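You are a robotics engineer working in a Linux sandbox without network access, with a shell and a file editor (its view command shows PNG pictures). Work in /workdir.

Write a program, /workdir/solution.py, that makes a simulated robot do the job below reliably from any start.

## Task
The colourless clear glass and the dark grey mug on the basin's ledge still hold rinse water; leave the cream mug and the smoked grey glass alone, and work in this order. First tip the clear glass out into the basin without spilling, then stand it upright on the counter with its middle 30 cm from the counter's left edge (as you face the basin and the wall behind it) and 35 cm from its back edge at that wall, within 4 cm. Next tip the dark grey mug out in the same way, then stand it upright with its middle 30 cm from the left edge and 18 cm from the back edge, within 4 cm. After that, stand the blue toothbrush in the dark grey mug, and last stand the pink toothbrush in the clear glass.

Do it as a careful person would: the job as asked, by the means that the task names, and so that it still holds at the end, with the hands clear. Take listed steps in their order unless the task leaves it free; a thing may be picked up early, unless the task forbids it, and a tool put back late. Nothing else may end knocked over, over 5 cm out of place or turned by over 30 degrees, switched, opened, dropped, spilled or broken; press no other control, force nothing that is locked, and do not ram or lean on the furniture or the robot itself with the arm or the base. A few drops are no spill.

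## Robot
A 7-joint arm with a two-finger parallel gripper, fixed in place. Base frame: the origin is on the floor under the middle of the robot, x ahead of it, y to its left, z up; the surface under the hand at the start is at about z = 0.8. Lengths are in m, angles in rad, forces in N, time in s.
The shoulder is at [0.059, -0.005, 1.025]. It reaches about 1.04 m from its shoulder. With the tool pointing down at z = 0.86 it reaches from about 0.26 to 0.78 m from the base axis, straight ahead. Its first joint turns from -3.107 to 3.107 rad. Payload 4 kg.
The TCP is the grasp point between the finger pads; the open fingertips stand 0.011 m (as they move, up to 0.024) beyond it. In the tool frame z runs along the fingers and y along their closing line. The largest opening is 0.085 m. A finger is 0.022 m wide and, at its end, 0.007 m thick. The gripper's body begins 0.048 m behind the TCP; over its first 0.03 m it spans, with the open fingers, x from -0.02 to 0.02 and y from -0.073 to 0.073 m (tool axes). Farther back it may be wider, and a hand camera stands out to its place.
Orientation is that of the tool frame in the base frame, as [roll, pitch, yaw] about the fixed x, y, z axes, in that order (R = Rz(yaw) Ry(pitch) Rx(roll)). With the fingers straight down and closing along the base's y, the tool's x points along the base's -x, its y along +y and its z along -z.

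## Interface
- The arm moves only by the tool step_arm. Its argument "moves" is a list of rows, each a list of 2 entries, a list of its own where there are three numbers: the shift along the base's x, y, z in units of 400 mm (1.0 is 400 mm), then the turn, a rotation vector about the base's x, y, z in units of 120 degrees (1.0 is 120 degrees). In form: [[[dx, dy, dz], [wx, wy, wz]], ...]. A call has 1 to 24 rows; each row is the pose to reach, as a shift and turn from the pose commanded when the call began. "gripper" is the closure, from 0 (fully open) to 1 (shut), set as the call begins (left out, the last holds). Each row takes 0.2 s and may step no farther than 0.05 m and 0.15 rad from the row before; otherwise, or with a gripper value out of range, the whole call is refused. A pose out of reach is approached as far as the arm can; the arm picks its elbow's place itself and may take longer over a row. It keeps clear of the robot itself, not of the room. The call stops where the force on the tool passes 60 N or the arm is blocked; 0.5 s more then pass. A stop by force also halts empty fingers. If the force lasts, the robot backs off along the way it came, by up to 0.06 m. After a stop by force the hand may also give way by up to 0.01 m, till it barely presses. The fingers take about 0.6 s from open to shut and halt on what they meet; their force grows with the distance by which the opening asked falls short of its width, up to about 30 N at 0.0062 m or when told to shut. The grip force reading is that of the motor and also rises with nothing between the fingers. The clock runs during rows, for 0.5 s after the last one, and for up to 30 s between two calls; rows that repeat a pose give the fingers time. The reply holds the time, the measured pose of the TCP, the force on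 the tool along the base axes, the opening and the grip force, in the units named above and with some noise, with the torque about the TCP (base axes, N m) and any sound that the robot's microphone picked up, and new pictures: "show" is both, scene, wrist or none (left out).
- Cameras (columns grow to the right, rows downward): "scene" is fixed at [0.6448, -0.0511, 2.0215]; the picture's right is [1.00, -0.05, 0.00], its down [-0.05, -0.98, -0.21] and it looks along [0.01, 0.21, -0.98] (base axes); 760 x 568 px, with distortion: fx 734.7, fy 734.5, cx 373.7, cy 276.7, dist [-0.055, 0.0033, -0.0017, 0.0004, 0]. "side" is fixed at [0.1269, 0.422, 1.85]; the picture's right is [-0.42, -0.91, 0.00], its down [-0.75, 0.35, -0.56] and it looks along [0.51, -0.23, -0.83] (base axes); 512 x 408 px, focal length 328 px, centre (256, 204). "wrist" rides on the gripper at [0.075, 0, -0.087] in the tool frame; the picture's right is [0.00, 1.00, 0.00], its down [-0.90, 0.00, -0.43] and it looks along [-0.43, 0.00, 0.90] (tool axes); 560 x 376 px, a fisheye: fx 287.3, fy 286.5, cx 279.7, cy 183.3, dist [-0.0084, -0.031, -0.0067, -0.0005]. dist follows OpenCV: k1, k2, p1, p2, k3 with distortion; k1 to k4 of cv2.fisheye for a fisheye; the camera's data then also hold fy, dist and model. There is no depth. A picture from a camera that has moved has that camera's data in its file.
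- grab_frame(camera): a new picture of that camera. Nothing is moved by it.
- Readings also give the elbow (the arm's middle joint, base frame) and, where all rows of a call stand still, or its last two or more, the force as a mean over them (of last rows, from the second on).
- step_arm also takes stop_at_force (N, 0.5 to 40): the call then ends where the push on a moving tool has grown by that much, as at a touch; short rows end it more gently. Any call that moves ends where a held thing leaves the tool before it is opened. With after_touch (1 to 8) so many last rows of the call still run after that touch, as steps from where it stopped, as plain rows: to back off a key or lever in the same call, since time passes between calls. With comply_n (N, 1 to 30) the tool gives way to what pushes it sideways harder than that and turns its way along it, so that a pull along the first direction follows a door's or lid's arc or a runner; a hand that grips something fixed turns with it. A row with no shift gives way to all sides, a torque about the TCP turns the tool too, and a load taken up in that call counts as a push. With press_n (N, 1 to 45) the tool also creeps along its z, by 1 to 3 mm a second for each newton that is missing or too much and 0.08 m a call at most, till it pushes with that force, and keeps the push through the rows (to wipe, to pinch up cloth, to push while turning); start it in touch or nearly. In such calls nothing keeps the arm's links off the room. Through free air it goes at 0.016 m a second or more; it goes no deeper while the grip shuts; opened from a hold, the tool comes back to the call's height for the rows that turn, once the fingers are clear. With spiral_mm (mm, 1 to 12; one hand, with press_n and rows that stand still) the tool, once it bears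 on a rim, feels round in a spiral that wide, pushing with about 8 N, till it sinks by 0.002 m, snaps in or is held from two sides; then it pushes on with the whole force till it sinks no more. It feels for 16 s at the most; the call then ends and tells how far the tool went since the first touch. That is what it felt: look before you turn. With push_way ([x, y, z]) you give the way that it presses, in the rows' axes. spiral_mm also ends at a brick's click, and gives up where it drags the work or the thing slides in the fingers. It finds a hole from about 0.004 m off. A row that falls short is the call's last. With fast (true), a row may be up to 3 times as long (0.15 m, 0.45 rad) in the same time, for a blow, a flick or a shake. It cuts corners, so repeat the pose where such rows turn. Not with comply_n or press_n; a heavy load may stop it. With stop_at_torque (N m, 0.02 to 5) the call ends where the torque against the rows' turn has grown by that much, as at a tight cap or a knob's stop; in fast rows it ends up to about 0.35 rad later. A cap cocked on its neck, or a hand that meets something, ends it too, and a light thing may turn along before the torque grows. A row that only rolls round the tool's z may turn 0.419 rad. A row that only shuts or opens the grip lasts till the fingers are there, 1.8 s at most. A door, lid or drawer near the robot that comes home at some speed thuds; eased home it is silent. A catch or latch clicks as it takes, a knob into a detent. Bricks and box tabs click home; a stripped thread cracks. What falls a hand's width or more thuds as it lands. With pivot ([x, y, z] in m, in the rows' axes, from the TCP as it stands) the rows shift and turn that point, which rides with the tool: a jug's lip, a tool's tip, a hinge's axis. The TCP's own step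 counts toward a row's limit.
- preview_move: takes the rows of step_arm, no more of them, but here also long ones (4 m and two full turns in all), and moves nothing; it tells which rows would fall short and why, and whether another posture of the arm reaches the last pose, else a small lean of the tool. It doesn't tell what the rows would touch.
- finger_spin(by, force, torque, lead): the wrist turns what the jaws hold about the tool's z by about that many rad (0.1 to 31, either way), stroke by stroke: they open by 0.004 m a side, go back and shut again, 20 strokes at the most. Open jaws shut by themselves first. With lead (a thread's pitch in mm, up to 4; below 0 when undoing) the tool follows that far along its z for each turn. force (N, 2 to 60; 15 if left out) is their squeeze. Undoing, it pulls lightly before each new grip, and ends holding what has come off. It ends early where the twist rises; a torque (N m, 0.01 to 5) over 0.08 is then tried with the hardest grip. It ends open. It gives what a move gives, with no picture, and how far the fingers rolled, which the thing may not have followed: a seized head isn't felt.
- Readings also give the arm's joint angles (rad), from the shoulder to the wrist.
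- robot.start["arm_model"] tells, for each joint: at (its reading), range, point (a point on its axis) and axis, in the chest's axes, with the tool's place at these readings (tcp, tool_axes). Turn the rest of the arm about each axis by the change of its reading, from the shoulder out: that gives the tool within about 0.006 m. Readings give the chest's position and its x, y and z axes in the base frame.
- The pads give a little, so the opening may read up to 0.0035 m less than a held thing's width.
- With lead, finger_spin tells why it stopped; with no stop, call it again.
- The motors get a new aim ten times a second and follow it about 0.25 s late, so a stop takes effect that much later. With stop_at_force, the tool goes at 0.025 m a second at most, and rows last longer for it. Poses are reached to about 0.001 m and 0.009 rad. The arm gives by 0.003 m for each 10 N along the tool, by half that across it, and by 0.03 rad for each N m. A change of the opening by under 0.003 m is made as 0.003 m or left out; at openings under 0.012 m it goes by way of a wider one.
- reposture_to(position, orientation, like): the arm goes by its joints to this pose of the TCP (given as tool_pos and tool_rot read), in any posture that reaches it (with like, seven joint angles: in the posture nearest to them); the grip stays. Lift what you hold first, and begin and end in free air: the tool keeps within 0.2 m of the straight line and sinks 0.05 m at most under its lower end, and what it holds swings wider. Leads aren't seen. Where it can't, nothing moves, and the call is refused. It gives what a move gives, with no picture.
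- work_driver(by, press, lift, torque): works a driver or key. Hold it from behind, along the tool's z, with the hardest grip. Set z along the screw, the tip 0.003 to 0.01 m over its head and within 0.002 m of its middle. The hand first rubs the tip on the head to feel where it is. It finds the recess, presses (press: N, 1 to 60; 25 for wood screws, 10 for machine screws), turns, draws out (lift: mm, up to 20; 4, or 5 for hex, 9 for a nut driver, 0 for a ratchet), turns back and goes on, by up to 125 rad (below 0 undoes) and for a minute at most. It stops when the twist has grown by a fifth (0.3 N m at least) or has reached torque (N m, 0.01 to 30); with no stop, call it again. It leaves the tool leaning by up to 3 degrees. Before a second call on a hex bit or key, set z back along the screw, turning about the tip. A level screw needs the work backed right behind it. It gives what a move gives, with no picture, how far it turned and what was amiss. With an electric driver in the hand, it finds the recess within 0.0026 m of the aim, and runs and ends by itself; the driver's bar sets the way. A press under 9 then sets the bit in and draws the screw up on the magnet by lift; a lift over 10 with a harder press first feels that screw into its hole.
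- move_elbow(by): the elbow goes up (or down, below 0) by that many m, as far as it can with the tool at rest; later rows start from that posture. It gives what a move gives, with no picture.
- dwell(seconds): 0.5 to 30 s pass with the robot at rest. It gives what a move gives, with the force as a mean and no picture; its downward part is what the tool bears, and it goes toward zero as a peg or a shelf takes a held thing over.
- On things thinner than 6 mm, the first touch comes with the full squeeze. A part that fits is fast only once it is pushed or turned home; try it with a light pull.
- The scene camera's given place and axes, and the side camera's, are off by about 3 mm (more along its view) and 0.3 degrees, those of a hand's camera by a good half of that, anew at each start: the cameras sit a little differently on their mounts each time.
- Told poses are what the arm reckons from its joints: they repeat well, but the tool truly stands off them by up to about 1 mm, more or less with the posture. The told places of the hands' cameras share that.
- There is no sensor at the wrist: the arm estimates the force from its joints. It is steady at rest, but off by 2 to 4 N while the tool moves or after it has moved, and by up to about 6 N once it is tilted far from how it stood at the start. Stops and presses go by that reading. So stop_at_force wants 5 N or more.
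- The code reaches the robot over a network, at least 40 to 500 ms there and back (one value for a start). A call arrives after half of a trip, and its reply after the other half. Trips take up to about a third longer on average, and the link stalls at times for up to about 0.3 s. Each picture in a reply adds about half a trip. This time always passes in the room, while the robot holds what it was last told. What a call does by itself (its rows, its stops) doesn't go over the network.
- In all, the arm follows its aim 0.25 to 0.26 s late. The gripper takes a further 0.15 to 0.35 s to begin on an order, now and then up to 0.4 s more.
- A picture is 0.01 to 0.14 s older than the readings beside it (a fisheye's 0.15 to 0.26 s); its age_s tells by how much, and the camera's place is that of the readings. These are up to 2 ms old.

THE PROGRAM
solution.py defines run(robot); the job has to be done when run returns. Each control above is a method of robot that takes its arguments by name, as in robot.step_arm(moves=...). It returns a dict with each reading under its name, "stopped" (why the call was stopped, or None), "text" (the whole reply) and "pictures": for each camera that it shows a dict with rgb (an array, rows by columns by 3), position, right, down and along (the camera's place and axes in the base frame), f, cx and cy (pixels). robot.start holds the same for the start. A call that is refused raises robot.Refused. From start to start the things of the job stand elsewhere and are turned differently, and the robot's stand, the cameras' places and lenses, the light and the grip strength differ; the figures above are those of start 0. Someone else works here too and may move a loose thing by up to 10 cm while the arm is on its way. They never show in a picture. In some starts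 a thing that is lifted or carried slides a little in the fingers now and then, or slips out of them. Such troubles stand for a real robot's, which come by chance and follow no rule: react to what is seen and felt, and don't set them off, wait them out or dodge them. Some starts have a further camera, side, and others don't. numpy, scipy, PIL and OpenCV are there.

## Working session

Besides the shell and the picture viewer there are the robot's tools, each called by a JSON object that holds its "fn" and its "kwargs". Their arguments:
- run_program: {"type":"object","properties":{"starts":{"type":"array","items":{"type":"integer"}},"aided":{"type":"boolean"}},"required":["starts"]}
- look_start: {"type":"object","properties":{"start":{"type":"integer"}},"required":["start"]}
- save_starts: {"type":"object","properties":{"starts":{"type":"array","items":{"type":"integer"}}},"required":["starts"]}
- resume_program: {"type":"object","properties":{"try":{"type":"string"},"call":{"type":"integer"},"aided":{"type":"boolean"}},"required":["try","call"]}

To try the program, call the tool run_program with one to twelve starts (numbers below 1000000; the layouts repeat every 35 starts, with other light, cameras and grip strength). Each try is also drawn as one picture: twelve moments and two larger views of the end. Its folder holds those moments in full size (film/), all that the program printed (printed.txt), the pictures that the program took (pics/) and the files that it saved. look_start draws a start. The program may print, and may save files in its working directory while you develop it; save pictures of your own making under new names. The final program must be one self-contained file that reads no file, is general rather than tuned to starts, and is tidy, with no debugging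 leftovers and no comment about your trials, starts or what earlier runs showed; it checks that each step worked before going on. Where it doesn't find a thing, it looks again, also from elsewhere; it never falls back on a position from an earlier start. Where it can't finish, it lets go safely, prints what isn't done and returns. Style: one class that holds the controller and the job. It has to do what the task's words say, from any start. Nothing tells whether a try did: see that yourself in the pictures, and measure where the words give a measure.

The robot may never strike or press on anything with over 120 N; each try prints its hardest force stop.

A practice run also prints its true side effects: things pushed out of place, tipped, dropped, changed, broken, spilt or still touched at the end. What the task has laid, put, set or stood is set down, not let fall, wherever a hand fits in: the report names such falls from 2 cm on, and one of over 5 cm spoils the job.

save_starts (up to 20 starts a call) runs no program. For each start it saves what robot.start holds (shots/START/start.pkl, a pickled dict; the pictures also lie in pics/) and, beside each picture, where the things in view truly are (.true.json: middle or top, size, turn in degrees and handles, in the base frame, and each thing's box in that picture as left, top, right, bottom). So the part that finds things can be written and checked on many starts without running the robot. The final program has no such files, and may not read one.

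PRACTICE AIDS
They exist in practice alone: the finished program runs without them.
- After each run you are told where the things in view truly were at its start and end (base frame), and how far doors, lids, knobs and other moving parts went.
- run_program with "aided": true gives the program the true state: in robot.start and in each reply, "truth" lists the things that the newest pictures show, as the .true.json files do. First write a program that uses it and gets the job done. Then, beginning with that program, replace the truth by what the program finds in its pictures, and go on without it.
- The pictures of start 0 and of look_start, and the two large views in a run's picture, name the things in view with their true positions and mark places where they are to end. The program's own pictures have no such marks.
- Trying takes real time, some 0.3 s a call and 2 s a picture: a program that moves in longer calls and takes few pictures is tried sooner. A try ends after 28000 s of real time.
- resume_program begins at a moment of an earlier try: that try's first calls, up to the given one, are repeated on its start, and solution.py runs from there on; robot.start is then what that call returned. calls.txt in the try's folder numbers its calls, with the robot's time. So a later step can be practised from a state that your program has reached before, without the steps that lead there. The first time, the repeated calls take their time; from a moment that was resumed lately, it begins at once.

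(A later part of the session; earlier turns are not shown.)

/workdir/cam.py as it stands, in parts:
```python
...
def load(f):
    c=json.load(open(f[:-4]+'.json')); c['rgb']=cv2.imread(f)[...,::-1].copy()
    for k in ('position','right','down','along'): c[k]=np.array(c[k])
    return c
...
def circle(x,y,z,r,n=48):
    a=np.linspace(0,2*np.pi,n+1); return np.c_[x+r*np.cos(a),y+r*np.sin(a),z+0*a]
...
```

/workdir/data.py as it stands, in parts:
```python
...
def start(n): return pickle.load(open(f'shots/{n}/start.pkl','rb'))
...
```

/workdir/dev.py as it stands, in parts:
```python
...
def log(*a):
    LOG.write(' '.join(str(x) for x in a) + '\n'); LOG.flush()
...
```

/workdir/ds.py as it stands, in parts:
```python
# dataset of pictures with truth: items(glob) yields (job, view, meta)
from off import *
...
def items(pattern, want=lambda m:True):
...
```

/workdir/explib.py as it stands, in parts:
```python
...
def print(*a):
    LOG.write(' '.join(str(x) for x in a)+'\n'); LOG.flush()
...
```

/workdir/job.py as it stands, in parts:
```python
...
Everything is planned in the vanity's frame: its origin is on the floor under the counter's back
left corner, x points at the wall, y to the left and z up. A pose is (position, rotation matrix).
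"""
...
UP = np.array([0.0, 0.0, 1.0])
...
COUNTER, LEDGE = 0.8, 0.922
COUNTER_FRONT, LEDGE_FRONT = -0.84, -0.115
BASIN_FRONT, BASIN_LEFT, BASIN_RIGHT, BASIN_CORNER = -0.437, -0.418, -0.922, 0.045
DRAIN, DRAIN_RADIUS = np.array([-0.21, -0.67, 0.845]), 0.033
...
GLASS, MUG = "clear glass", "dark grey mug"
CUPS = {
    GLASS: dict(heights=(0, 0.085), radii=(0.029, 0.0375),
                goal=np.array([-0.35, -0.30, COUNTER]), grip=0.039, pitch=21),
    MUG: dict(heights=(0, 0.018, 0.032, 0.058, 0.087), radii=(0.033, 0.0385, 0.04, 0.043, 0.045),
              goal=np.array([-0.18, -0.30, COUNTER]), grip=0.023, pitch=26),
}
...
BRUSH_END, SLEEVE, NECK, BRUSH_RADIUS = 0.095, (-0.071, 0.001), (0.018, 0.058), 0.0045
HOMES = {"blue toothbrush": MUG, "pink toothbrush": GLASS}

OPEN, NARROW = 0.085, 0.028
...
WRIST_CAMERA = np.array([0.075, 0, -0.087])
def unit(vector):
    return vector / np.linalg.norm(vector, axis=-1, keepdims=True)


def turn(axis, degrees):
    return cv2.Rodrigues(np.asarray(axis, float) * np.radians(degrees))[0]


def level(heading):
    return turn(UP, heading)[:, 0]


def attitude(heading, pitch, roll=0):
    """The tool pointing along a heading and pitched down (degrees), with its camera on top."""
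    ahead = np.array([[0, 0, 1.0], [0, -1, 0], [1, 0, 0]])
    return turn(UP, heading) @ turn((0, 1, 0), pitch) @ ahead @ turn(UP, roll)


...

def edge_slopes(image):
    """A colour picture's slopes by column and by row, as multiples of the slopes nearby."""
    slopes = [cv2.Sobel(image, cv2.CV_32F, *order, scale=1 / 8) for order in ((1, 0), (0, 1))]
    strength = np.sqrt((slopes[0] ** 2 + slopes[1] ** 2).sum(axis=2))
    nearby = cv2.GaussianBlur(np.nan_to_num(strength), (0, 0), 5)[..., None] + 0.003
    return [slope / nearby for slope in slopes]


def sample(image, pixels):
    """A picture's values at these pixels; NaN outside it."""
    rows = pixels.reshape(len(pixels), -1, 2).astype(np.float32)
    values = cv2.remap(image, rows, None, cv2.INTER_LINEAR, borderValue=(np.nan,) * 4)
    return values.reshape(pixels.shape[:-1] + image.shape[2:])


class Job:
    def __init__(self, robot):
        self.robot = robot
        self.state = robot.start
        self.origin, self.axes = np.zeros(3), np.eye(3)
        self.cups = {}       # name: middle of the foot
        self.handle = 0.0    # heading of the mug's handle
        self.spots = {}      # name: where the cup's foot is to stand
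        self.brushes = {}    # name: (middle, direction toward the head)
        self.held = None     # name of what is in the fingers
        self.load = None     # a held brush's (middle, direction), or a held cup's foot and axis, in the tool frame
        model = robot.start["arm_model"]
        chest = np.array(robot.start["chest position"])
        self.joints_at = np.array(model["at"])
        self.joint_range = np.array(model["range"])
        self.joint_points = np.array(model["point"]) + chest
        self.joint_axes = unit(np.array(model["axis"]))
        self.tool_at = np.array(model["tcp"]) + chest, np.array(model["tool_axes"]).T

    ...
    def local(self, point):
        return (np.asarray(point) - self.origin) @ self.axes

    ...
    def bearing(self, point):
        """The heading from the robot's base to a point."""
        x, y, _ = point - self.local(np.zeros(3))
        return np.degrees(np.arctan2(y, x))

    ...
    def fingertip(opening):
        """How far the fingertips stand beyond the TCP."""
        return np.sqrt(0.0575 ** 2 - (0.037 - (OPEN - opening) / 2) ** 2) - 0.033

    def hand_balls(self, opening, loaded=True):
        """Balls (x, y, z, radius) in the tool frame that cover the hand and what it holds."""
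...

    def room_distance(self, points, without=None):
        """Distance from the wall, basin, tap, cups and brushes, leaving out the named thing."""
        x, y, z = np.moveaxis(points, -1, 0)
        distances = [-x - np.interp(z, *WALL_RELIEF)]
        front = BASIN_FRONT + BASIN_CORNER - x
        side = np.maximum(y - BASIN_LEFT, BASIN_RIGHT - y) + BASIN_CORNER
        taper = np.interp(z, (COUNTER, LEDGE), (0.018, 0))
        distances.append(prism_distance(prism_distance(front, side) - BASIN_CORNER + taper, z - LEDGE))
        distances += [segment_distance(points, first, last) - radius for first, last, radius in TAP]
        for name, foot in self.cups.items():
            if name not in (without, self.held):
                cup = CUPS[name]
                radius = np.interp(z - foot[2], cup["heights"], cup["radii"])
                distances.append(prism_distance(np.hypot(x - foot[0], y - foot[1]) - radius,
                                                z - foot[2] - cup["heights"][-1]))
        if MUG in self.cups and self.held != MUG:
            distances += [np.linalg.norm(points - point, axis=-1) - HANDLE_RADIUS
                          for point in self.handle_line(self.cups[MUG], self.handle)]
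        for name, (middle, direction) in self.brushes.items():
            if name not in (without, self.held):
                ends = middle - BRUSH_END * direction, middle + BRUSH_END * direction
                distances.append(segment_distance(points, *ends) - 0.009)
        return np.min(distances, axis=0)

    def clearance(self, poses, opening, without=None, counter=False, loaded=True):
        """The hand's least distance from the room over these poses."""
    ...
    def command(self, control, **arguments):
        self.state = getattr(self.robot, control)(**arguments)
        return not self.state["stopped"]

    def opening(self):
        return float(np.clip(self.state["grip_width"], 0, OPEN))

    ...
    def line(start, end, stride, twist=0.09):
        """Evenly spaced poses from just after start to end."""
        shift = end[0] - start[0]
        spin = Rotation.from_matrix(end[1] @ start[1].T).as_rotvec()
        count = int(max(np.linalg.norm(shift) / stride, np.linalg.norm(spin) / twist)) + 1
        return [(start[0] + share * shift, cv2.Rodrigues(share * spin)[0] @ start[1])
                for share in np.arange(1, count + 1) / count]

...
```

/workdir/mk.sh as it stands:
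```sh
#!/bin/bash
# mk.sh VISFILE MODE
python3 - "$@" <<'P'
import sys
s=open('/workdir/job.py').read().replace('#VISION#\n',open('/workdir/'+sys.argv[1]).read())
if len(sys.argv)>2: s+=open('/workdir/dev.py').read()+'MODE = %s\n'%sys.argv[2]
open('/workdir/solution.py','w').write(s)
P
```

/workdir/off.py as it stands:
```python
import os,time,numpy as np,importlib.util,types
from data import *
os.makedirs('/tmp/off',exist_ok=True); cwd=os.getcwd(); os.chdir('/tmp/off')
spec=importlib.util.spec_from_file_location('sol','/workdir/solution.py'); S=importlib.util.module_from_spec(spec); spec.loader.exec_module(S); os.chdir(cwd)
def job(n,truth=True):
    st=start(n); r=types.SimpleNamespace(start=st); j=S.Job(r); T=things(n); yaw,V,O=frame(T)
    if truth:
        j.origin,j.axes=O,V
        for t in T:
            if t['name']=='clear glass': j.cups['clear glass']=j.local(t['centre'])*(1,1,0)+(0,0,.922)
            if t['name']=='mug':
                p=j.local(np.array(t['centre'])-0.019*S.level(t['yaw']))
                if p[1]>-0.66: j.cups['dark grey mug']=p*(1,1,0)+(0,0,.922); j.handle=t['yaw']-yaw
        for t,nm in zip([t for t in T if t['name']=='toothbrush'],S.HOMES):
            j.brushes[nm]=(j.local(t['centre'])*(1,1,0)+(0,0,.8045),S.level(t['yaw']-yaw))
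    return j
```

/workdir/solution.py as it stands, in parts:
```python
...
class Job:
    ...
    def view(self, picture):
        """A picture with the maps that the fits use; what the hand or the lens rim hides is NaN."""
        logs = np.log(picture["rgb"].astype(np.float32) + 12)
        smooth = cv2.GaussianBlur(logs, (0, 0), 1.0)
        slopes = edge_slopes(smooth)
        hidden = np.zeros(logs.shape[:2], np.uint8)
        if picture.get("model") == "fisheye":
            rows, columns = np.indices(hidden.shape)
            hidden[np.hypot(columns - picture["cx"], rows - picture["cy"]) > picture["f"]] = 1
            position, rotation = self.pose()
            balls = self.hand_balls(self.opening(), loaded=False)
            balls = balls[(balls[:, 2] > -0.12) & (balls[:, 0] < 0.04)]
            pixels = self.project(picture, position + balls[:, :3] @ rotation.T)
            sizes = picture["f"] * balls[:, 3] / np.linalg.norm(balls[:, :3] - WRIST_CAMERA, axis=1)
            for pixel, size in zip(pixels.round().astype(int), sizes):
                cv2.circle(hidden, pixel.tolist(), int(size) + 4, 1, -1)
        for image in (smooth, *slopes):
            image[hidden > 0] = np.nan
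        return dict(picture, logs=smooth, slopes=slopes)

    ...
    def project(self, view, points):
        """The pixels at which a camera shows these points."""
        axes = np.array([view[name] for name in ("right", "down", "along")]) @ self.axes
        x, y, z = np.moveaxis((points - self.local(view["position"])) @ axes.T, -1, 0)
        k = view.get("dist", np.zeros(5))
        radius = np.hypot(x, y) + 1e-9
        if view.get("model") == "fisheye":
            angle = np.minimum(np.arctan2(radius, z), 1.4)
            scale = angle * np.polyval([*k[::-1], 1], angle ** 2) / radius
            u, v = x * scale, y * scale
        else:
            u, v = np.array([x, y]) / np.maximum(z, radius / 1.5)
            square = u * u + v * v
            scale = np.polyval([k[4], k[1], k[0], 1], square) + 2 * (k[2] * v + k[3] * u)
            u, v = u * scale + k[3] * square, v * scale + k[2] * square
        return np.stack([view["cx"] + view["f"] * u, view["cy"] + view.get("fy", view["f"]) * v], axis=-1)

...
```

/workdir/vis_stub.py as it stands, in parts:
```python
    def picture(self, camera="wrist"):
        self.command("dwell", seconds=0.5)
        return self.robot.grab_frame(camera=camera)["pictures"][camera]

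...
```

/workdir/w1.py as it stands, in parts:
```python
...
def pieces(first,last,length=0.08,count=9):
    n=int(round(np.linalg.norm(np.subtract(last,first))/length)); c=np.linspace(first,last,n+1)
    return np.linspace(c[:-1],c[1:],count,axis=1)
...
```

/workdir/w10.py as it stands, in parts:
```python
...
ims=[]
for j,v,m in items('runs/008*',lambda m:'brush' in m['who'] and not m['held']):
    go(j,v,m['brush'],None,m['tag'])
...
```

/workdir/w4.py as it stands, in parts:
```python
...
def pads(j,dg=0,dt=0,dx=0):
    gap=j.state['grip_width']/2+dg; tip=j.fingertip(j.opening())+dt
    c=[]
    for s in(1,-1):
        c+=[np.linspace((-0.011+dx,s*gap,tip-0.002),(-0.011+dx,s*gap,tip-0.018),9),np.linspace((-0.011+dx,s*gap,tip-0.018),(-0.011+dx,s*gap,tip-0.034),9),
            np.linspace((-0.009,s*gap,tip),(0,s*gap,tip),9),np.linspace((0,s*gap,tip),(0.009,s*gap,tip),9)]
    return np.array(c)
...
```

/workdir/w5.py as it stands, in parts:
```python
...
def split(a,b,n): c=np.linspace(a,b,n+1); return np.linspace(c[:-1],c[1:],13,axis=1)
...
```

View /workdir/v/a.png

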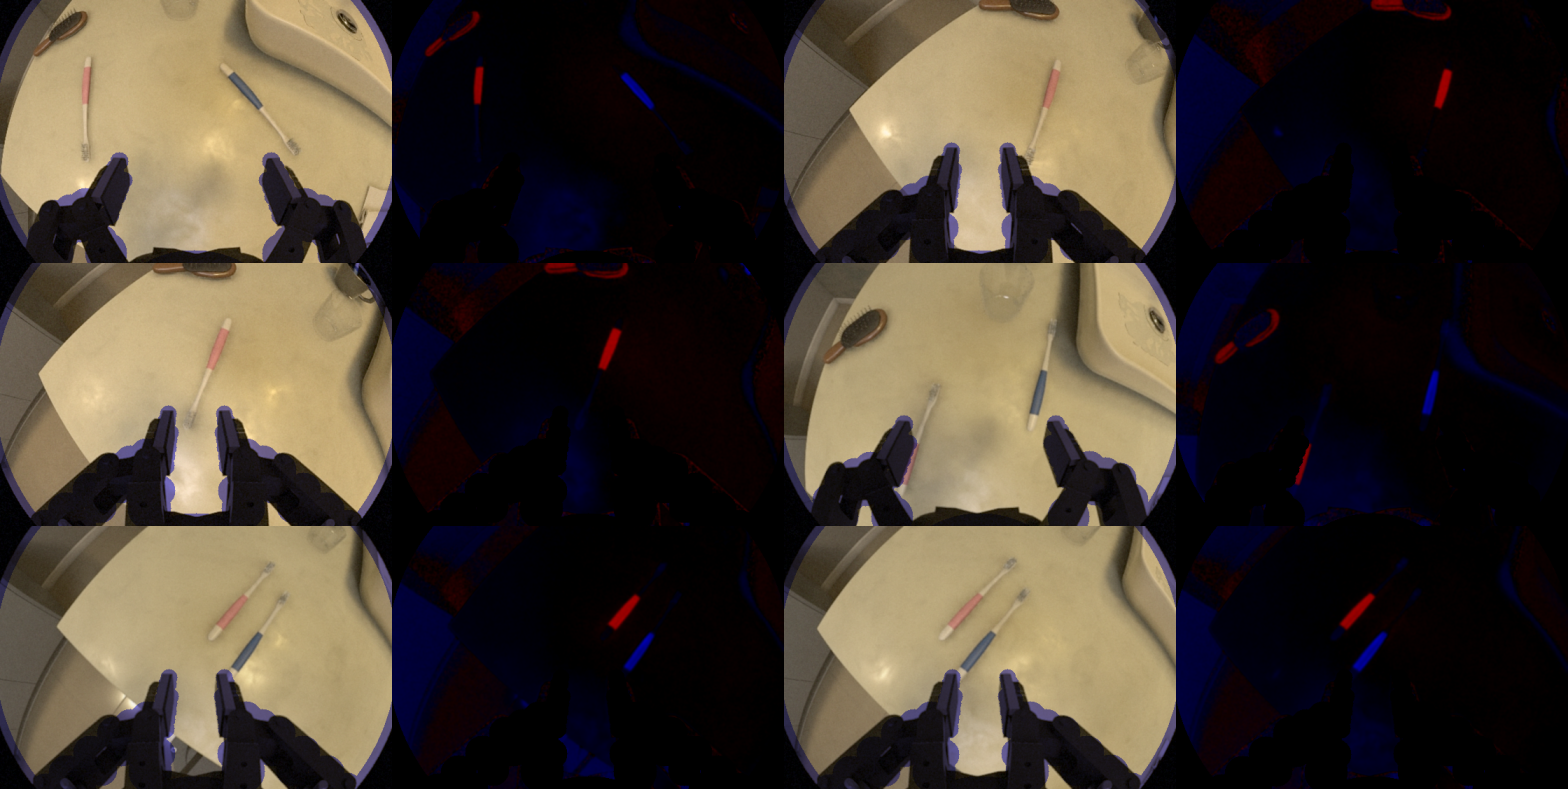

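```bash
cd /workdir && python3 - <<'E'
s=open('job.py').read()
def rep(a,b):
    global s
    assert s.count(a)==1,(s.count(a),a); s=s.replace(a,b)
rep("COUNTER_FRONT, LEDGE_FRONT = -0.84, -0.115","COUNTER_FRONT, COUNTER_LEFT, LEDGE_FRONT = -0.84, 0.004, -0.115")
rep('''    GLASS: dict(heights=(0, 0.085), radii=(0.029, 0.0375),
''','''    GLASS: dict(heights=(0, 0.085), radii=(0.029, 0.0375), mouth=0.0375,
''')
rep('''radii=(0.033, 0.0385, 0.04, 0.043, 0.045),
              goal''','''radii=(0.033, 0.0385, 0.04, 0.043, 0.045),
              mouth=0.0418, goal''')
rep('''HOMES = {"blue toothbrush": MUG, "pink toothbrush": GLASS}
''','''BLUE, PINK = "blue toothbrush", "pink toothbrush"
HOMES = {BLUE: MUG, PINK: GLASS}
TINTS = {BLUE: (-0.25, 0.52), PINK: (0.37, 0.22)}  # log red and blue over green, beyond the counter's
''')
rep('''def edge_slopes(image):''','''def pieces(first, last, count, points=13):
    """A range cut into pieces, each as a row of evenly spaced values."""
    cuts = np.linspace(first, last, count + 1)
    return np.linspace(cuts[:-1], cuts[1:], points, axis=1)


def around(angle, radius, height):
    """Points given by their angle (rad) and radius round the z axis, and their height."""
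    return np.stack(np.broadcast_arrays(radius * np.cos(angle), radius * np.sin(angle), height), axis=-1)


def climb(score, start, steps, reach):
    """Search a grid round a start, then ever finer ones; returns the best values and their score."""
    best, steps = np.array(start, float), np.array(steps, float)
    for _ in range(3):
        trials = best + steps * list(itertools.product(*[range(-far, far + 1) for far in reach]))
        scores = score(trials)
        best, steps, reach = trials[scores.argmax()], steps / 2.5, np.minimum(reach, 2)
    return best, scores.max()


def edge_slopes(image):''')
rep('''        self.cups = {}       # name''','''        self.camera_offset = np.zeros(3)  # how far the wrist camera is off its told place, in the tool frame
        self.cups = {}       # name''')
open('job.py','w').write(s)
E
cat > vis.py <<'E'

    def view(self, picture, mask_hand=True):
        """A picture with the maps that the fits use; what the hand or the lens rim hides is NaN."""
        logs = cv2.GaussianBlur(np.log(picture["rgb"].astype(np.float32) + 12), (0, 0), 1.0)
        view = dict(picture, logs=logs, slopes=edge_slopes(logs))
        if picture.get("model") == "fisheye":
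            position, rotation = self.pose()
            view["position"] = picture["position"] + self.axes @ rotation @ self.camera_offset
            rows, columns = np.indices(logs.shape[:2])
            hidden = np.uint8(np.hypot(columns - view["cx"], rows - view["cy"]) > view["f"])
            balls = self.hand_balls(self.opening(), loaded=False)
            balls = balls[(balls[:, 2] > -0.12) & (balls[:, 0] < 0.04) & mask_hand]
            pixels = self.project(view, position + balls[:, :3] @ rotation.T)
            sizes = view["f"] * balls[:, 3] / np.linalg.norm(balls[:, :3] - WRIST_CAMERA, axis=1)
            for pixel, size in zip(pixels.round().astype(int), sizes):
                cv2.circle(hidden, pixel.tolist(), int(size) + 3, 1, -1)
            for image in (logs, *view["slopes"]):
                image[hidden > 0] = np.nan
        return view

    def look(self, camera="wrist", mask_hand=True):
        self.command("dwell", seconds=0.5)
        return self.view(self.robot.grab_frame(camera=camera)["pictures"][camera], mask_hand)

    def look_at(self, point, dip, distance, aside=0, offsets=(-0.05, 0.05), **options):
        """Wrist views of a point, dipping down on it from side by side, where the hand has room."""
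        heading = self.bearing(point) + aside
        rotation = attitude(heading, dip - 20)
        position = point - distance * attitude(heading, dip)[:, 2] - rotation @ WRIST_CAMERA
        poses = [(position + offset * level(heading + 90), rotation) for offset in offsets]
        between = self.line(poses[0], poses[-1], 0.02)
        if self.clearance(poses + between, self.opening(), counter=True) < 0.02:
            return []
        moves = [self.swing] + [self.glide] * (len(poses) - 1)
        views = []
        for move, pose in zip(moves, poses):
            if not move(pose):
                return []
            views.append(self.look(**options))
        return views

    def eye(self, view):
        return self.local(view["position"])

    def camera_axes(self, view):
        return np.array([view[name] for name in ("right", "down", "along")]) @ self.axes

    def project(self, view, points):
        """The pixels at which a camera shows these points."""
        x, y, z = np.moveaxis((points - self.eye(view)) @ self.camera_axes(view).T, -1, 0)
        k = view.get("dist", np.zeros(5))
        radius = np.hypot(x, y) + 1e-9
        if view.get("model") == "fisheye":
            angle = np.minimum(np.arctan2(radius, z), 1.4)
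            scale = angle * np.polyval([*k[::-1], 1], angle ** 2) / radius
            u, v = x * scale, y * scale
        else:
            u, v = np.array([x, y]) / np.maximum(z, radius / 1.5)
            square = u * u + v * v
            scale = np.polyval([k[4], k[1], k[0], 1], square) + 2 * (k[2] * v + k[3] * u)
            u, v = u * scale + k[3] * square, v * scale + k[2] * square
        return np.stack([view["cx"] + view["f"] * u,
                         view["cy"] + view.get("fy", view["f"]) * v], axis=-1)

    def rays(self, view, pixels):
        """The directions in which a camera sees these pixels."""
        matrix = np.array([[view["f"], 0, view["cx"]],
                           [0, view.get("fy", view["f"]), view["cy"]], [0, 0, 1]])
        lens = cv2.fisheye if view.get("model") == "fisheye" else cv2
        flat = lens.undistortPoints(np.float64(pixels)[:, None], matrix,
                                    np.float64(view.get("dist", np.zeros(5))))[:, 0]
        return unit(np.c_[flat, np.ones(len(flat))] @ self.camera_axes(view))

    def edge_scores(self, view, curves, unseen=0.1):
        """How plainly each short curve (..., points, 3) shows as an edge: about 1 if it does."""
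        pixels = self.project(view, curves).astype(np.float32)
        middles = (pixels[..., 1:, :] + pixels[..., :-1, :]) / 2
        along = unit(np.diff(pixels, axis=-2) + 1e-9)
        by_column, by_row = (sample(image, middles) for image in view["slopes"])
        across = (by_column * along[..., 1:] - by_row * along[..., :1]).mean(axis=-2)
        lengthwise = (by_column * along[..., :1] + by_row * along[..., 1:]).mean(axis=-2)
        scores = np.linalg.norm(across, axis=-1) - 2 * np.linalg.norm(lengthwise, axis=-1)
        return np.nan_to_num(np.maximum(scores, 0), nan=unseen)

    def calibrate_wrist(self, view):
        """Find where the wrist camera truly sits from the edges of the open finger pads."""
        position, rotation = self.pose()
        gap, tip = self.opening() / 2, self.fingertip(self.opening())
        edges = np.vstack([pieces((-0.011, 1, tip - 0.002), (-0.011, 1, tip - 0.034), 2),
                           pieces((-0.009, 1, tip), (0.009, 1, tip), 2)])
        edges = np.vstack([edges * (1, side * gap, 1) for side in (-1, 1)])
        offset, score = climb(
            lambda trials: self.edge_scores(
                view, position + (edges - trials[:, None, None]) @ rotation.T).mean(axis=1),
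            np.zeros(3), (0.001,) * 3, (7, 7, 7))
        if score > 1.5:
            self.camera_offset = self.camera_offset + offset
            view["position"] = view["position"] + self.axes @ rotation @ offset

    # ------------------------------------------------------------------ finding the vanity

    @staticmethod
    def vanity_edges():
        """Short curves along the counter's edges, the basin's rim and the drain."""
        front, left = BASIN_FRONT + BASIN_CORNER, BASIN_LEFT - BASIN_CORNER
        right = BASIN_RIGHT + BASIN_CORNER
        return np.vstack([
            pieces((0, COUNTER_LEFT, COUNTER), (COUNTER_FRONT, COUNTER_LEFT, COUNTER), 10),
            pieces((COUNTER_FRONT, 0, COUNTER), (COUNTER_FRONT, right, COUNTER), 8),
            pieces((0.002, 0, COUNTER), (0.002, BASIN_LEFT, COUNTER), 6),
            pieces((0, BASIN_LEFT, LEDGE), (front, BASIN_LEFT, LEDGE), 6),
            pieces((0, BASIN_RIGHT, LEDGE), (front, BASIN_RIGHT, LEDGE), 6),
            pieces((BASIN_FRONT, left, LEDGE), (BASIN_FRONT, right, LEDGE), 6),
            (front, left, 0) + around(pieces(np.pi / 2, np.pi, 1), BASIN_CORNER, LEDGE),
            (front, right, 0) + around(pieces(-np.pi, -np.pi / 2, 1), BASIN_CORNER, LEDGE),
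            DRAIN + around(pieces(0, 2 * np.pi, 6), DRAIN_RADIUS, 0)])

    def guess_vanity(self, view):
        """Try every place and heading of the vanity against the edges that a fixed camera shows."""
        self.origin, self.axes = np.zeros(3), np.eye(3)
        cell, size = 0.012, 256
        x, y = (np.indices((3 * size, 3 * size)) - 1) * cell / 3 - size * cell / 2
        curves = self.vanity_edges()
        points, steps = curves[:, 1:].reshape(-1, 3), np.diff(curves, axis=1).reshape(-1, 3)
        spectra = {}
        for height in np.unique(points[:, 2].round(3)):
            plan = sample(view["logs"], self.project(view, np.dstack([x, y, height + 0 * x])))
            by_y, by_x = edge_slopes(plan)
            lines = np.nan_to_num((by_y - 1j * by_x) ** 2).sum(axis=2)
            spectra[height] = np.fft.fft2(lines.reshape(size, 3, size, 3).mean(axis=(1, 3)))
        best = -np.inf
        for heading in np.arange(0, 360, 1.5):
            axes, total = turn(UP, heading), 0
            cells = np.int32(np.round(points @ axes[:2].T / cell)) % size
            lines = (unit(steps) @ (axes[0] + 1j * axes[1])) ** 2
            for height, spectrum in spectra.items():
                template = np.zeros((size, size), complex)
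                np.add.at(template, tuple(cells.T), lines * np.isclose(points[:, 2], height))
                total = total + spectrum * np.fft.fft2(template).conj()
            scores = np.fft.ifft2(total).real
            if scores.max() > best:
                best, place = scores.max(), np.unravel_index(scores.argmax(), scores.shape)
                self.origin, self.axes = np.r_[(np.array(place) - size / 2) * cell, 0], axes

    def fit_vanity(self, view):
        """Shift and turn the vanity's frame onto the edges in a view; True if they show well."""
        pivot = np.array([BASIN_FRONT, BASIN_LEFT, 0])
        curves = self.vanity_edges() - pivot

        def score(trials):
            moved = [curves @ turn(UP, heading).T + pivot + (x, y, 0) for x, y, heading in trials]
            return self.edge_scores(view, np.array(moved)).mean(axis=1)

        (x, y, heading), best = climb(score, np.zeros(3), (0.004, 0.004, 0.5), (6, 6, 4))
        self.origin = self.origin + self.axes @ (pivot + (x, y, 0) - turn(UP, heading) @ pivot)
        self.axes = self.axes @ turn(UP, heading)
        return best

    # ------------------------------------------------------------------ finding cups

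    def cup_edges(self, name, view, feet):
        """Short curves along the mouth, sides and foot that a cup at each of these places shows."""
        heights, radii, mouth = (CUPS[name][key] for key in ("heights", "radii", "mouth"))
        x, y, above = (self.eye(view) - feet).T[..., None, None]
        facing = np.arctan2(y, x)
        z = pieces(0.004, heights[-1] - 0.008, 3)
        radius, lower, upper = (np.interp(z + step, heights, radii) for step in (0, -0.004, 0.004))
        cone = radius + (upper - lower) / 0.008 * (above - z)
        grazing = np.arccos(np.clip(cone / np.hypot(x, y), -1, 0.95))
        return feet[:, None, None] + np.hstack([
            around(facing + pieces(0, 2 * np.pi, 8), mouth, heights[-1]),
            around(facing + grazing, radius, z), around(facing - grazing, radius, z),
            around(facing + pieces(-1, 1, 3) * grazing[:, :1, :1], radii[0], 0)])

    def cup_scores(self, name, views, feet, water=False):
        """How plainly the views show a cup at each place, with a water line at any one height."""
        def mean(curves_in):
            return np.mean([np.minimum(self.edge_scores(view, curves_in(view)), 1.2).mean(axis=-1)
                            for view in views], axis=0)

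        scores = mean(lambda view: self.cup_edges(name, view, feet))
        if not water:
            return scores
        z = np.arange(0.016, 0.05, 0.0015)[:, None, None]
        lines = around(pieces(0, 2 * np.pi, 8), np.interp(z, CUPS[name]["heights"], CUPS[name]["radii"]), z)
        return (2 * scores + mean(lambda view: feet[:, None, None, None] + lines).max(axis=1)) / 3

    def cup_shade(self, name, view, foot):
        """The log brightness of the mug's mouth or of the glass's foot, over what they stand on."""
        angles = np.linspace(0, 2 * np.pi, 40)
        spot = around(angles, np.array([[0.01], [0.02]]), CUPS[name]["heights"][-1] * (name == MUG))
        floor = around(angles, np.array([[0.045], [0.055]]), 0)
        shades = [sample(view["logs"][..., 1], self.project(view, foot + points)) for points in (spot, floor)]
        if min(np.isfinite(shade).mean() for shade in shades) < 0.3:
            return np.nan
        return np.nanmedian(shades[0]) - np.nanpercentile(shades[1], 75)

    def cup_fits(self, name, views, near, within):
        """The best few fits of a cup that stands near a place, as (foot, score)."""
        x, y = np.mgrid[-within:within:0.003, -within:within:0.003].reshape(2, -1) + near[:2, None]
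        on_ledge = (x > LEDGE_FRONT) & (BASIN_RIGHT < y) & (y < BASIN_LEFT)
        feet = np.c_[x, y, np.where(on_ledge, LEDGE, COUNTER)]
        room = self.room_distance(feet + 0.07 * UP, without=name, fixed=True)
        feet = feet[(room > CUPS[name]["radii"][-1] - 0.012) & (x > COUNTER_FRONT) & (y < 0)]
        scores = np.concatenate([[]] + [self.cup_scores(name, views, feet[first:first + 2000])
                                        for first in range(0, len(feet), 2000)])
        fits = []
        while len(fits) < 5 and scores.max(initial=0) > 0.15:
            foot = feet[scores.argmax()]
            scores[np.linalg.norm(feet - foot, axis=1) < 0.012] = 0
            water = name == GLASS and foot[2] == LEDGE
            fits.append(climb(lambda trials: self.cup_scores(name, views, trials, water),
                              foot, (0.0015, 0.0015, 0), (2, 2, 0)))
        return sorted(fits, key=lambda fit: -fit[1])
E
python3 - <<'E'
s=open('/workdir/job.py').read()
s=s.replace("def room_distance(self, points, without=None):","def room_distance(self, points, without=None, fixed=False):")
open('/workdir/job.py','w').write(s)
E
./mk.sh vis.py; cat > w11.py <<'E'
from ds import *
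import sys,time
def err(j,O,V):
    c=np.array([-.3,-.45,0]); return ((j.origin+j.axes@c-O-V@c)@V*1000)[:2].round(1), round(np.degrees(np.arctan2(*(V.T@j.axes)[1::-1,0])),2)
for n in range(40):
    j=job(n); O,V=j.origin,j.axes; st=start(n); o=str(n)
    for camn in st['pictures']:
        if camn=='wrist': continue
        v=j.view(st['pictures'][camn]); t=time.time(); j.guess_vanity(v); e=err(j,O,V); s=j.fit_vanity(v)
        o+=' | %s %s fit %s %.2f'%(camn,e[0].round(),err(j,O,V),s)
    print(o.replace('array','').replace('np.float64',''),'t%.1f'%(time.time()-t),flush=True)
E
time python3 w11.py 2>&1 | grep -v Warn
```

```text
0 | scene [8. 4.] fit (([ 6.2, -0.6]), (0.0)) 1.71 | side [-4.  4.] fit (([-0.2,  0.2]), (-0.32)) 1.95 t1.7
1 | scene [8. 6.] fit (([ 4.9, -0.8]), (0.5)) 1.80 | side [8. 6.] fit (([2.2, 4.3]), (-0.3)) 1.36 t1.7
2 | scene [-4.  2.] fit (([-2.5,  0.8]), (-0.22)) 1.66 | side [8. 2.] fit (([ 9.9, -0.1]), (-0.62)) 1.65 t1.7
3 | scene [-4. -8.] fit (([-1.7, -6.8]), (-0.22)) 1.71 | side [8. 4.] fit (([ 4.7, -2.8]), (0.08)) 1.83 t1.7
4 | scene [-4.  6.] fit (([0.8, 3. ]), (-0.3)) 1.88 | side [-4.  6.] fit (([0.8, 0.5]), (-0.22)) 1.58 t1.9
5 | scene [8. 6.] fit (([6.1, 6.5]), (-0.48)) 1.25 | side [8. 6.] fit (([ 3.8, -2.3]), (-0.38)) 1.71 t1.6
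6 | scene [8. 6.] fit (([ 3.5, -0.6]), (0.18)) 1.66 | side [-4.  6.] fit (([-2. , -1.2]), (-0.68)) 1.77 t1.6
7 | scene [-4.  6.] fit (([1.6, 2.4]), (-0.08)) 1.69 | side [8. 6.] fit (([ 4.9, -0.7]), (-0.12)) 1.70 t1.8
8 | scene [-4. -6.] fit (([-8.4, -5. ]), (0.42)) 1.29 | side [-4. -6.] fit (([ 2.1, -4.4]), (-0.28)) 1.57 t1.7
9 | scene [8. 4.] fit (([ 7.5, -0.5]), (0.48)) 1.54 | side [-4.  4.] fit (([ 2.1, -3.8]), (-0.58)) 1.73 t1.6
10 | scene [-6.  8.] fit (([-1.4,  6.2]), (-0.08)) 1.29 | side [ 6. -4.] fit (([ 1.9, -3.5]), (-0.2)) 1.73 t1.6
11 | scene [8. 2.] fit (([ 5. , -0.8]), (0.08)) 1.78 | side [8. 2.] fit (([ 4.7, -1.4]), (-0.54)) 1.42 t1.7
12 | scene [-4.  4.] fit (([-4.9, -1. ]), (-0.42)) 1.80 | side [8. 4.] fit (([1. , 1.6]), (0.0)) 1.45 t1.6
13 | scene [ 8. -6.] fit (([11.7, -4. ]), (-0.18)) 1.63 | side [-4.  6.] fit (([-0.1, -0.9]), (-0.2)) 1.82 t1.5
14 | scene [-4. 26.] fit (([-1.2, 18.9]), (0.66)) 1.22 | side [ -4. -10.] fit (([-4. , -8.8]), (0.08)) 1.67 t1.7
15 | scene [-6.  4.] fit (([-5. , -2.2]), (0.08)) 1.62 | side [ 6. -8.] fit (([-0.5, -7.5]), (-0.2)) 1.38 t1.8
16 | scene [ 8. 10.] fit (([4.5, 6.7]), (-1.0)) 1.45 | side [-4.  2.] fit (([-3.5, -3.2]), (-0.22)) 1.85 t1.7
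17 | scene [8. 6.] fit (([ 1.6, -3.4]), (0.08)) 1.46 | side [ 8. -6.] fit (([ 8.8, -3.4]), (-0.3)) 1.68 t1.7
18 | scene [ 8. -6.] fit (([ 2.2, -9.3]), (-0.12)) 1.93 | side [8. 6.] fit (([ 5.4, -0.5]), (-0.38)) 1.68 t1.6
19 | scene [8. 6.] fit (([7.9, 1.5]), (-0.2)) 1.04 | side [ 8. -6.] fit (([ 6.7, -7.9]), (-0.54)) 1.55 t1.8
20 | scene [-4.  6.] fit (([-1.6,  6.4]), (-0.08)) 1.33 | side [-4. -6.] fit (([-1.2, -3.2]), (-0.5)) 1.74 t1.6
21 | scene [ 8. 16.] fit (([6.8, 6.4]), (-0.42)) 1.70 | side [8. 4.] fit (([ 1.6, -1.4]), (-0.3)) 1.65 t1.7
22 | scene [-4.  4.] fit (([-2.5,  3.1]), (-0.12)) 1.82 | side [-4.  4.] fit (([2.2, 1.5]), (-0.38)) 1.89 t1.5
23 | scene [-4.  4.] fit (([-4.9,  4.8]), (-0.42)) 1.72 | side [ 8. -8.] fit (([ 3.2, -8.1]), (-0.3)) 1.73 t1.5
24 | scene [-4.  6.] fit (([-0.5,  3.1]), (0.2)) 1.57 | side [8. 6.] fit (([ 4. , -2.6]), (0.0)) 1.74 t1.6
25 | scene [8. 6.] fit (([ 1.4, -3.3]), (-0.56)) 1.21 | side [-4. -6.] fit (([ 7.5, -3.9]), (-0.8)) 1.54 t1.6
26 | scene [ 8. -6.] fit (([ 7.2, -6.5]), (-0.2)) 1.64 | side [8. 6.] fit (([ 8.4, -2.6]), (0.7)) 1.50 t1.6
27 | scene [8. 6.] fit (([3.3, 3.3]), (-0.12)) 1.76 | side [-4.  6.] fit (([-4.,  2.]), (0.0)) 1.77 t1.7
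28 | scene [-4.  2.] fit (([-4.6,  2.6]), (0.0)) 1.10 | side [8. 2.] fit (([ 4.2, -0.3]), (-0.7)) 1.41 t1.6
29 | scene [-4.  6.] fit (([-4.1, -2.3]), (-0.12)) 1.48 | side [-4.  6.] fit (([-2.4,  1.4]), (0.0)) 1.87 t1.7
30 | scene [-4.  6.] fit (([-1.1,  6.2]), (-0.32)) 1.84 | side [-4.  6.] fit (([-0.7, -2.9]), (-0.12)) 1.59 t1.6
31 | scene [-6.  4.] fit (([-5.4, -4.9]), (-0.12)) 1.53 | side [ 6. -8.] fit (([ 3.6, -6.3]), (-0.02)) 1.86 t1.5
32 | scene [8. 6.] fit (([ 1.6, -2.6]), (0.0)) 1.67 | side [ 8. -6.] fit (([ 3.9, -4.2]), (-0.2)) 1.54 t1.7
33 | scene [8. 6.] fit (([ 3.3, -4.6]), (-0.08)) 1.59 | side [-4.  6.] fit (([-5.1,  3.7]), (-0.3)) 1.88 t1.9
34 | scene [8. 4.] fit (([ 6.2, -1.9]), (-0.38)) 1.68 | side [-4. -8.] fit (([ 1.3, -4.5]), (-0.46)) 1.96 t2.0
35 | scene [-4.  4.] fit (([-3. , -1.9]), (0.16)) 1.58 | side [8. 4.] fit (([ 2.4, -3.2]), (-0.08)) 1.82 t1.7
36 | scene [8. 6.] fit (([5.3, 5.1]), (0.58)) 1.36 | side [-4. -6.] fit (([ 1.6, -6.2]), (-0.08)) 1.73 t1.7
37 | scene [-4.  2.] fit (([0.8, 0.1]), (-0.06)) 1.15 | side [8. 2.] fit (([ 4.7, -3.2]), (-0.5)) 1.55 t1.8
38 | scene [-4.  4.] fit (([-3.4, -6.4]), (0.0)) 1.82 | side [ 8. -8.] fit (([ 6.5, -6.7]), (0.56)) 1.42 t1.8
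39 | scene [-4.  6.] fit (([-8.8,  2.2]), (-0.3)) 1.77 | side [-4.  6.] fit (([-1.7,  3.3]), (-0.12)) 1.64 t1.7
real	2m17.792s
user	2m8.820s
sys	0m6.612s
```

```bash
cd /workdir && cat >> ds.py <<'E'
def runs(pattern):
    "yield (job, [(raw picture, meta)]) with the wrist camera calibrated"
    for d in sorted(glob.glob(pattern)):
        L=[(j,m) for j,v,m in items(d)]; j=L[0][0]; M=[m for _,m in L]
        m=[m for m in M if m['camera']=='wrist'][0]; j.state=m['state']; j.calibrate_wrist(j.view(cam.load(m['file']),False))
        yield j,M
def vw(j,m,**k):
    j.state=m['state']; j.held=m['held']; j.load=m['load']; return j.view(cam.load(m['file']),**k)
E
cat > w12.py <<'E'
from ds import *
import time
for j,M in runs('runs/010*'):
    O,V=j.origin,j.axes; W=[m for m in M if m['camera']=='wrist']
    j.origin=O+(0.015,-0.012,0); j.axes=V@turn(UP,0.6); s=j.fit_vanity(vw(j,W[0]))
    c=np.array([-.3,-.45,0]); print(M[0]['tag'],'vanity %.2f'%s,((j.origin+j.axes@c-O-V@c)@V*1000)[:2].round(1),'%.2f'%np.degrees(np.arctan2(*(V.T@j.axes)[1::-1,0])))
    j.origin,j.axes=O,V; views=[vw(j,m) for m in W[:2]]; T=W[1]['cup']; t=time.time()
    for name in(S.MUG,S.GLASS):
        f=j.cup_fits(name,views,np.array([-.07,-.67,.92]),0.24)
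        def what(p):
            k=min(T,key=lambda k:np.linalg.norm(T[k]-p)); d=np.linalg.norm(T[k]-p); return '%s+%d'%(k.split()[0],d*1000) if d<.03 else 'none'
        print('    ',name[:4],' | '.join('%s %.2f sh %.2f'%(what(p),s,np.nanmean([j.cup_shade(name,v,p) for v in views])) for p,s in f))
        j.cups[name]=f[0][0]
print(time.time()-t)
E
time python3 w12.py 2>&1 | grep -v Warn
```

```text
010_start10:006 vanity 1.51 [ 5.8 -1.9] 0.18
     dark dark+1 0.91 sh -1.80 | smoked+6 0.59 sh -0.79 | smoked+6 0.59 sh -0.77 | dark+7 0.58 sh -1.64 | dark+9 0.46 sh -1.98
     clea clear+2 0.49 sh -0.22 | smoked+6 0.47 sh -0.57 | smoked+6 0.42 sh -0.54 | smoked+8 0.38 sh -0.54 | none 0.33 sh -0.85
010_start13:006 vanity 1.34 [ 1.3 -1.2] 0.82
     dark dark+3 1.05 sh -1.93 | dark+11 0.71 sh -2.07 | smoked+10 0.65 sh -0.79 | cream+2 0.51 sh -0.91 | dark+11 0.44 sh -1.94
     clea smoked+3 0.59 sh -0.58 | smoked+2 0.58 sh -0.58 | smoked+19 0.47 sh -0.53 | cream+6 0.47 sh -0.21 | cream+17 0.38 sh -0.37
010_start14:006 vanity 1.29 [ 4.  -2.6] 0.20
     dark dark+1 1.07 sh -1.97 | smoked+6 0.70 sh -0.82 | smoked+5 0.60 sh -0.78 | cream+6 0.57 sh -0.37 | cream+8 0.49 sh -0.87
     clea smoked+3 0.58 sh -0.58 | smoked+5 0.54 sh -0.59 | smoked+16 0.48 sh -0.55 | cream+12 0.42 sh -0.17 | cream+21 0.41 sh -0.37
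010_start15:006 vanity 1.48 [ 4.  -0.6] 0.30
     dark dark+1 0.95 sh -1.90 | dark+8 0.63 sh -2.05 | smoked+6 0.60 sh -0.76 | smoked+5 0.55 sh -0.75 | cream+1 0.49 sh -0.85
     clea clear+2 0.50 sh -0.23 | smoked+2 0.50 sh -0.56 | smoked+8 0.47 sh -0.57 | smoked+8 0.39 sh -0.56 | cream+10 0.38 sh -0.82
010_start16:007 vanity 1.21 [-0.1 -2.2] -0.18
     dark dark+2 1.02 sh -1.98 | smoked+7 0.67 sh -0.81 | dark+5 0.67 sh -2.07 | cream+3 0.54 sh -0.53 | cream+8 0.48 sh -0.79
     clea smoked+1 0.59 sh -0.57 | smoked+9 0.54 sh -0.57 | smoked+5 0.53 sh -0.58 | cream+10 0.42 sh -0.19 | cream+19 0.40 sh -0.29
010_start18:006 vanity 1.54 [ 6.6 -1.4] -0.02
     dark dark+3 1.08 sh -1.84 | smoked+4 0.70 sh -0.77 | dark+4 0.70 sh -1.86 | smoked+5 0.61 sh -0.79 | cream+14 0.49 sh -0.90
     clea smoked+10 0.56 sh -0.58 | smoked+3 0.53 sh -0.56 | smoked+12 0.51 sh -0.53 | clear+2 0.47 sh -0.25 | cream+17 0.43 sh -0.16
010_start2:006 vanity 1.20 [ 4.9 -2.3] 0.00
     dark dark+2 1.06 sh -1.90 | dark+6 0.70 sh -2.00 | smoked+5 0.68 sh -0.81 | smoked+4 0.57 sh -0.76 | cream+5 0.57 sh -0.38
     clea smoked+2 0.59 sh -0.58 | smoked+4 0.56 sh -0.58 | smoked+11 0.49 sh -0.56 | clear+1 0.48 sh -0.27 | cream+13 0.43 sh -0.17
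010_start21:006 vanity 1.38 [ 6.2 -0.9] -0.10
     dark dark+1 1.07 sh -1.91 | smoked+5 0.65 sh -0.79 | cream+9 0.62 sh -0.88 | dark+7 0.54 sh -1.95 | dark+18 0.42 sh -1.95
     clea smoked+4 0.58 sh -0.58 | smoked+6 0.52 sh -0.58 | smoked+14 0.49 sh -0.55 | cream+13 0.44 sh -0.17 | cream+29 0.41 sh -0.45
010_start30:006 vanity 1.53 [ 5.7 -3.1] 0.28
     dark dark+1 1.04 sh -1.95 | smoked+4 0.67 sh -0.79 | dark+7 0.65 sh -1.87 | dark+7 0.55 sh -1.96 | cream+2 0.45 sh -0.92
     clea smoked+7 0.57 sh -0.57 | smoked+1 0.53 sh -0.56 | smoked+18 0.41 sh -0.56 | cream+12 0.40 sh -0.22 | cream+19 0.35 sh -0.55
010_start5:006 vanity 1.42 [ 7.3 -0.9] 0.18
     dark dark+2 1.02 sh -1.92 | smoked+7 0.67 sh -0.79 | dark+11 0.64 sh -1.83 | dark+8 0.51 sh -1.91 | cream+7 0.48 sh -0.87
     clea smoked+10 0.56 sh -0.56 | smoked+15 0.49 sh -0.56 | smoked+4 0.48 sh -0.54 | cream+18 0.38 sh -0.18 | cream+21 0.34 sh -0.57
010_start7:006 vanity 1.47 [ 4.  -2.9] 0.10
     dark dark+2 1.06 sh -1.92 | dark+7 0.71 sh -2.02 | dark+4 0.71 sh -1.94 | smoked+5 0.65 sh -0.75 | cream+4 0.52 sh -0.95
     clea smoked+3 0.57 sh -0.57 | smoked+6 0.53 sh -0.58 | smoked+17 0.50 sh -0.52 | cream+13 0.49 sh -0.20 | clear+0 0.45 sh -0.26
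010_start9:006 vanity 1.62 [ 5.6 -2.8] 0.12
     dark dark+2 1.06 sh -1.87 | smoked+4 0.69 sh -0.80 | dark+8 0.68 sh -1.79 | cream+10 0.57 sh -0.88 | smoked+7 0.50 sh -0.78
     clea smoked+4 0.57 sh -0.57 | smoked+6 0.55 sh -0.58 | clear+1 0.49 sh -0.27 | cream+14 0.44 sh -0.19 | smoked+17 0.43 sh -0.58
0.8666234016418457
real	0m18.354s
user	0m17.144s
sys	0m1.049s
```

```bash
cd /workdir && cat > w13.py <<'E'
from ds import *
G=dict(left=(0,10,1),front=(10,18,0),back=(18,24,0),bleft=(24,30,1),bright=(30,36,1),bfront=(36,42,0),drainx=(44,50,0),drainy=(44,50,1))
acc={}; off=np.arange(-12,13)*.001
for j,M in runs('runs/010*'):
    W=[m for m in M if m['camera']=='wrist']; v=vw(j,W[0]); E=j.vanity_edges()
    for g,(a,b,ax) in G.items(): acc.setdefault(g,[]).append(j.edge_scores(v,E[a:b]+off[:,None,None,None]*np.eye(3)[ax],unseen=0).mean(1))
np.set_printoptions(precision=1)
for g,a in acc.items(): a=np.array(a); print(g,(off[a.argmax(1)]*1000).round().astype(int),a.mean(0)[::2])
# see-through statistics
def step(j,v,feet):
    E=j.cup_edges(S.GLASS,v,feet)[:,8:14]; px=j.project(v,E); ax=j.project(v,feet[:,None,None]+(E-feet[:,None,None])*(0,0,1))
    a,b=(S.sample(v['logs'][...,1],ax+k*(px-ax)).reshape(len(feet),2,-1) for k in(.75,1.2))
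    return np.nanmedian(np.abs(a-b).reshape(len(feet),-1),axis=1)
R={}
for pat in('runs/008*','runs/010*'):
  for j,M in runs(pat):
    for m in M:
        if m['camera']!='wrist' or 'measure' in m['who'] or 'recheck' in m['who']: continue
        v=vw(j,m)
        for k,p in m['cup'].items():
            d=np.linalg.norm(p-j.eye(v))
            if d>.42 or np.isnan(j.edge_scores(v,j.cup_edges(S.GLASS,v,p[None]),unseen=np.nan)).mean()>.15: continue
            g=np.mgrid[-.012:.0121:.003,-.012:.0121:.003,0:1].reshape(3,-1).T+p if k!=S.GLASS else p[None]
            s=j.cup_scores(S.GLASS,[v],g); g=g[s.argmax()][None]
            R.setdefault((k,p[2]>.9),[]).append((step(j,v,g)[0],j.cup_shade(S.GLASS,v,g[0]),j.cup_shade(S.MUG,v,p),s.max()))
np.set_printoptions(precision=2)
for k,a in R.items(): a=np.array(a); print(k,len(a),*['%s %s'%(n,np.nanpercentile(a[:,i],[0,10,50,90,100])) for i,n in enumerate(('step','foot','mouth','score'))])
E
python3 w13.py 2>&1 | grep -v Warn
```

```text
left [-2 -4 -2 -2 -1  0  0  1 -4  0 -2 -3] [0.2 0.5 1.  1.5 2.1 2.3 2.2 1.8 1.3 0.8 0.4 0.2 0.1]
front [-12 -12 -12 -12 -12 -12 -12 -12 -12 -12 -12 -12] [0. 0. 0. 0. 0. 0. 0. 0. 0. 0. 0. 0. 0.]
back [ 5 -5  3  1  1  7  5  6  5  9  3  5] [0.3 0.4 0.5 0.6 0.8 1.2 1.8 2.2 2.4 2.3 1.9 1.4 0.9]
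bleft [ 6  0 -3  0 -3 -2 -4 -2 -3 -1 -3 -3] [0.3 0.6 0.4 0.6 1.7 2.1 1.3 0.6 0.4 0.4 0.3 0.2 0.2]
bright [3 8 6 7 7 3 5 7 0 0 5 2] [0.6 0.6 0.6 0.6 0.8 1.  1.3 1.5 1.6 1.6 1.4 1.1 0.9]
bfront [6 5 5 5 5 7 5 6 6 8 5 6] [0.7 0.3 0.  0.1 0.1 0.5 0.6 0.3 1.  1.4 0.9 0.3 0.2]
drainx [-10 -10  -9 -12 -10  -6  -8  -7  -6  -4 -10  -6] [0.3 0.3 0.4 0.3 0.3 0.2 0.1 0.1 0.1 0.  0.1 0.1 0.1]
drainy [12 11  7 12  7  6  7  8  7  6  8  5] [0.1 0.1 0.1 0.1 0.1 0.1 0.1 0.1 0.2 0.2 0.2 0.2 0.2]
('clear glass', np.True_) 44 step [0.1  0.13 0.17 0.25 0.3 ] foot [-0.29 -0.26 -0.21 -0.15 -0.13] mouth [-1.04 -0.81 -0.43 -0.37 -0.35] score [0.2  0.37 0.49 0.64 0.7 ]
('dark grey mug', np.True_) 64 step [0.1  0.17 0.32 0.43 0.56] foot [-0.85 -0.79 -0.69 -0.59 -0.4 ] mouth [-2.2  -2.1  -1.96 -1.82 -1.57] score [0.41 0.49 0.58 0.66 0.72]
('cream', np.True_) 54 step [0.12 0.2  0.46 0.82 0.93] foot [-1.18 -0.57 -0.38 -0.06  0.18] mouth [-2.3  -1.96 -0.73 -0.15 -0.06] score [0.27 0.31 0.46 0.55 0.59]
('clear glass', np.False_) 15 step [0.07 0.08 0.1  0.12 0.13] foot [-0.23 -0.17 -0.14 -0.1  -0.1 ] mouth [-0.09 -0.07 -0.03  0.01  0.02] score [0.48 0.58 0.7  0.77 0.81]
('smoked glass', np.True_) 4 step [0.11 0.11 0.16 0.22 0.22] foot [-0.41 -0.4  -0.19 -0.01 -0.01] mouth [-2.05 -1.94 -1.46 -0.77 -0.57] score [0.22 0.26 0.39 0.44 0.45]
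('dark grey mug', np.False_) 15 step [0.3  0.35 0.46 0.6  0.7 ] foot [-1.1  -0.58 -0.52 -0.45 -0.11] mouth [-1.97 -1.72 -1.32 -0.94 -0.74] score [0.41 0.45 0.49 0.63 0.66]
```

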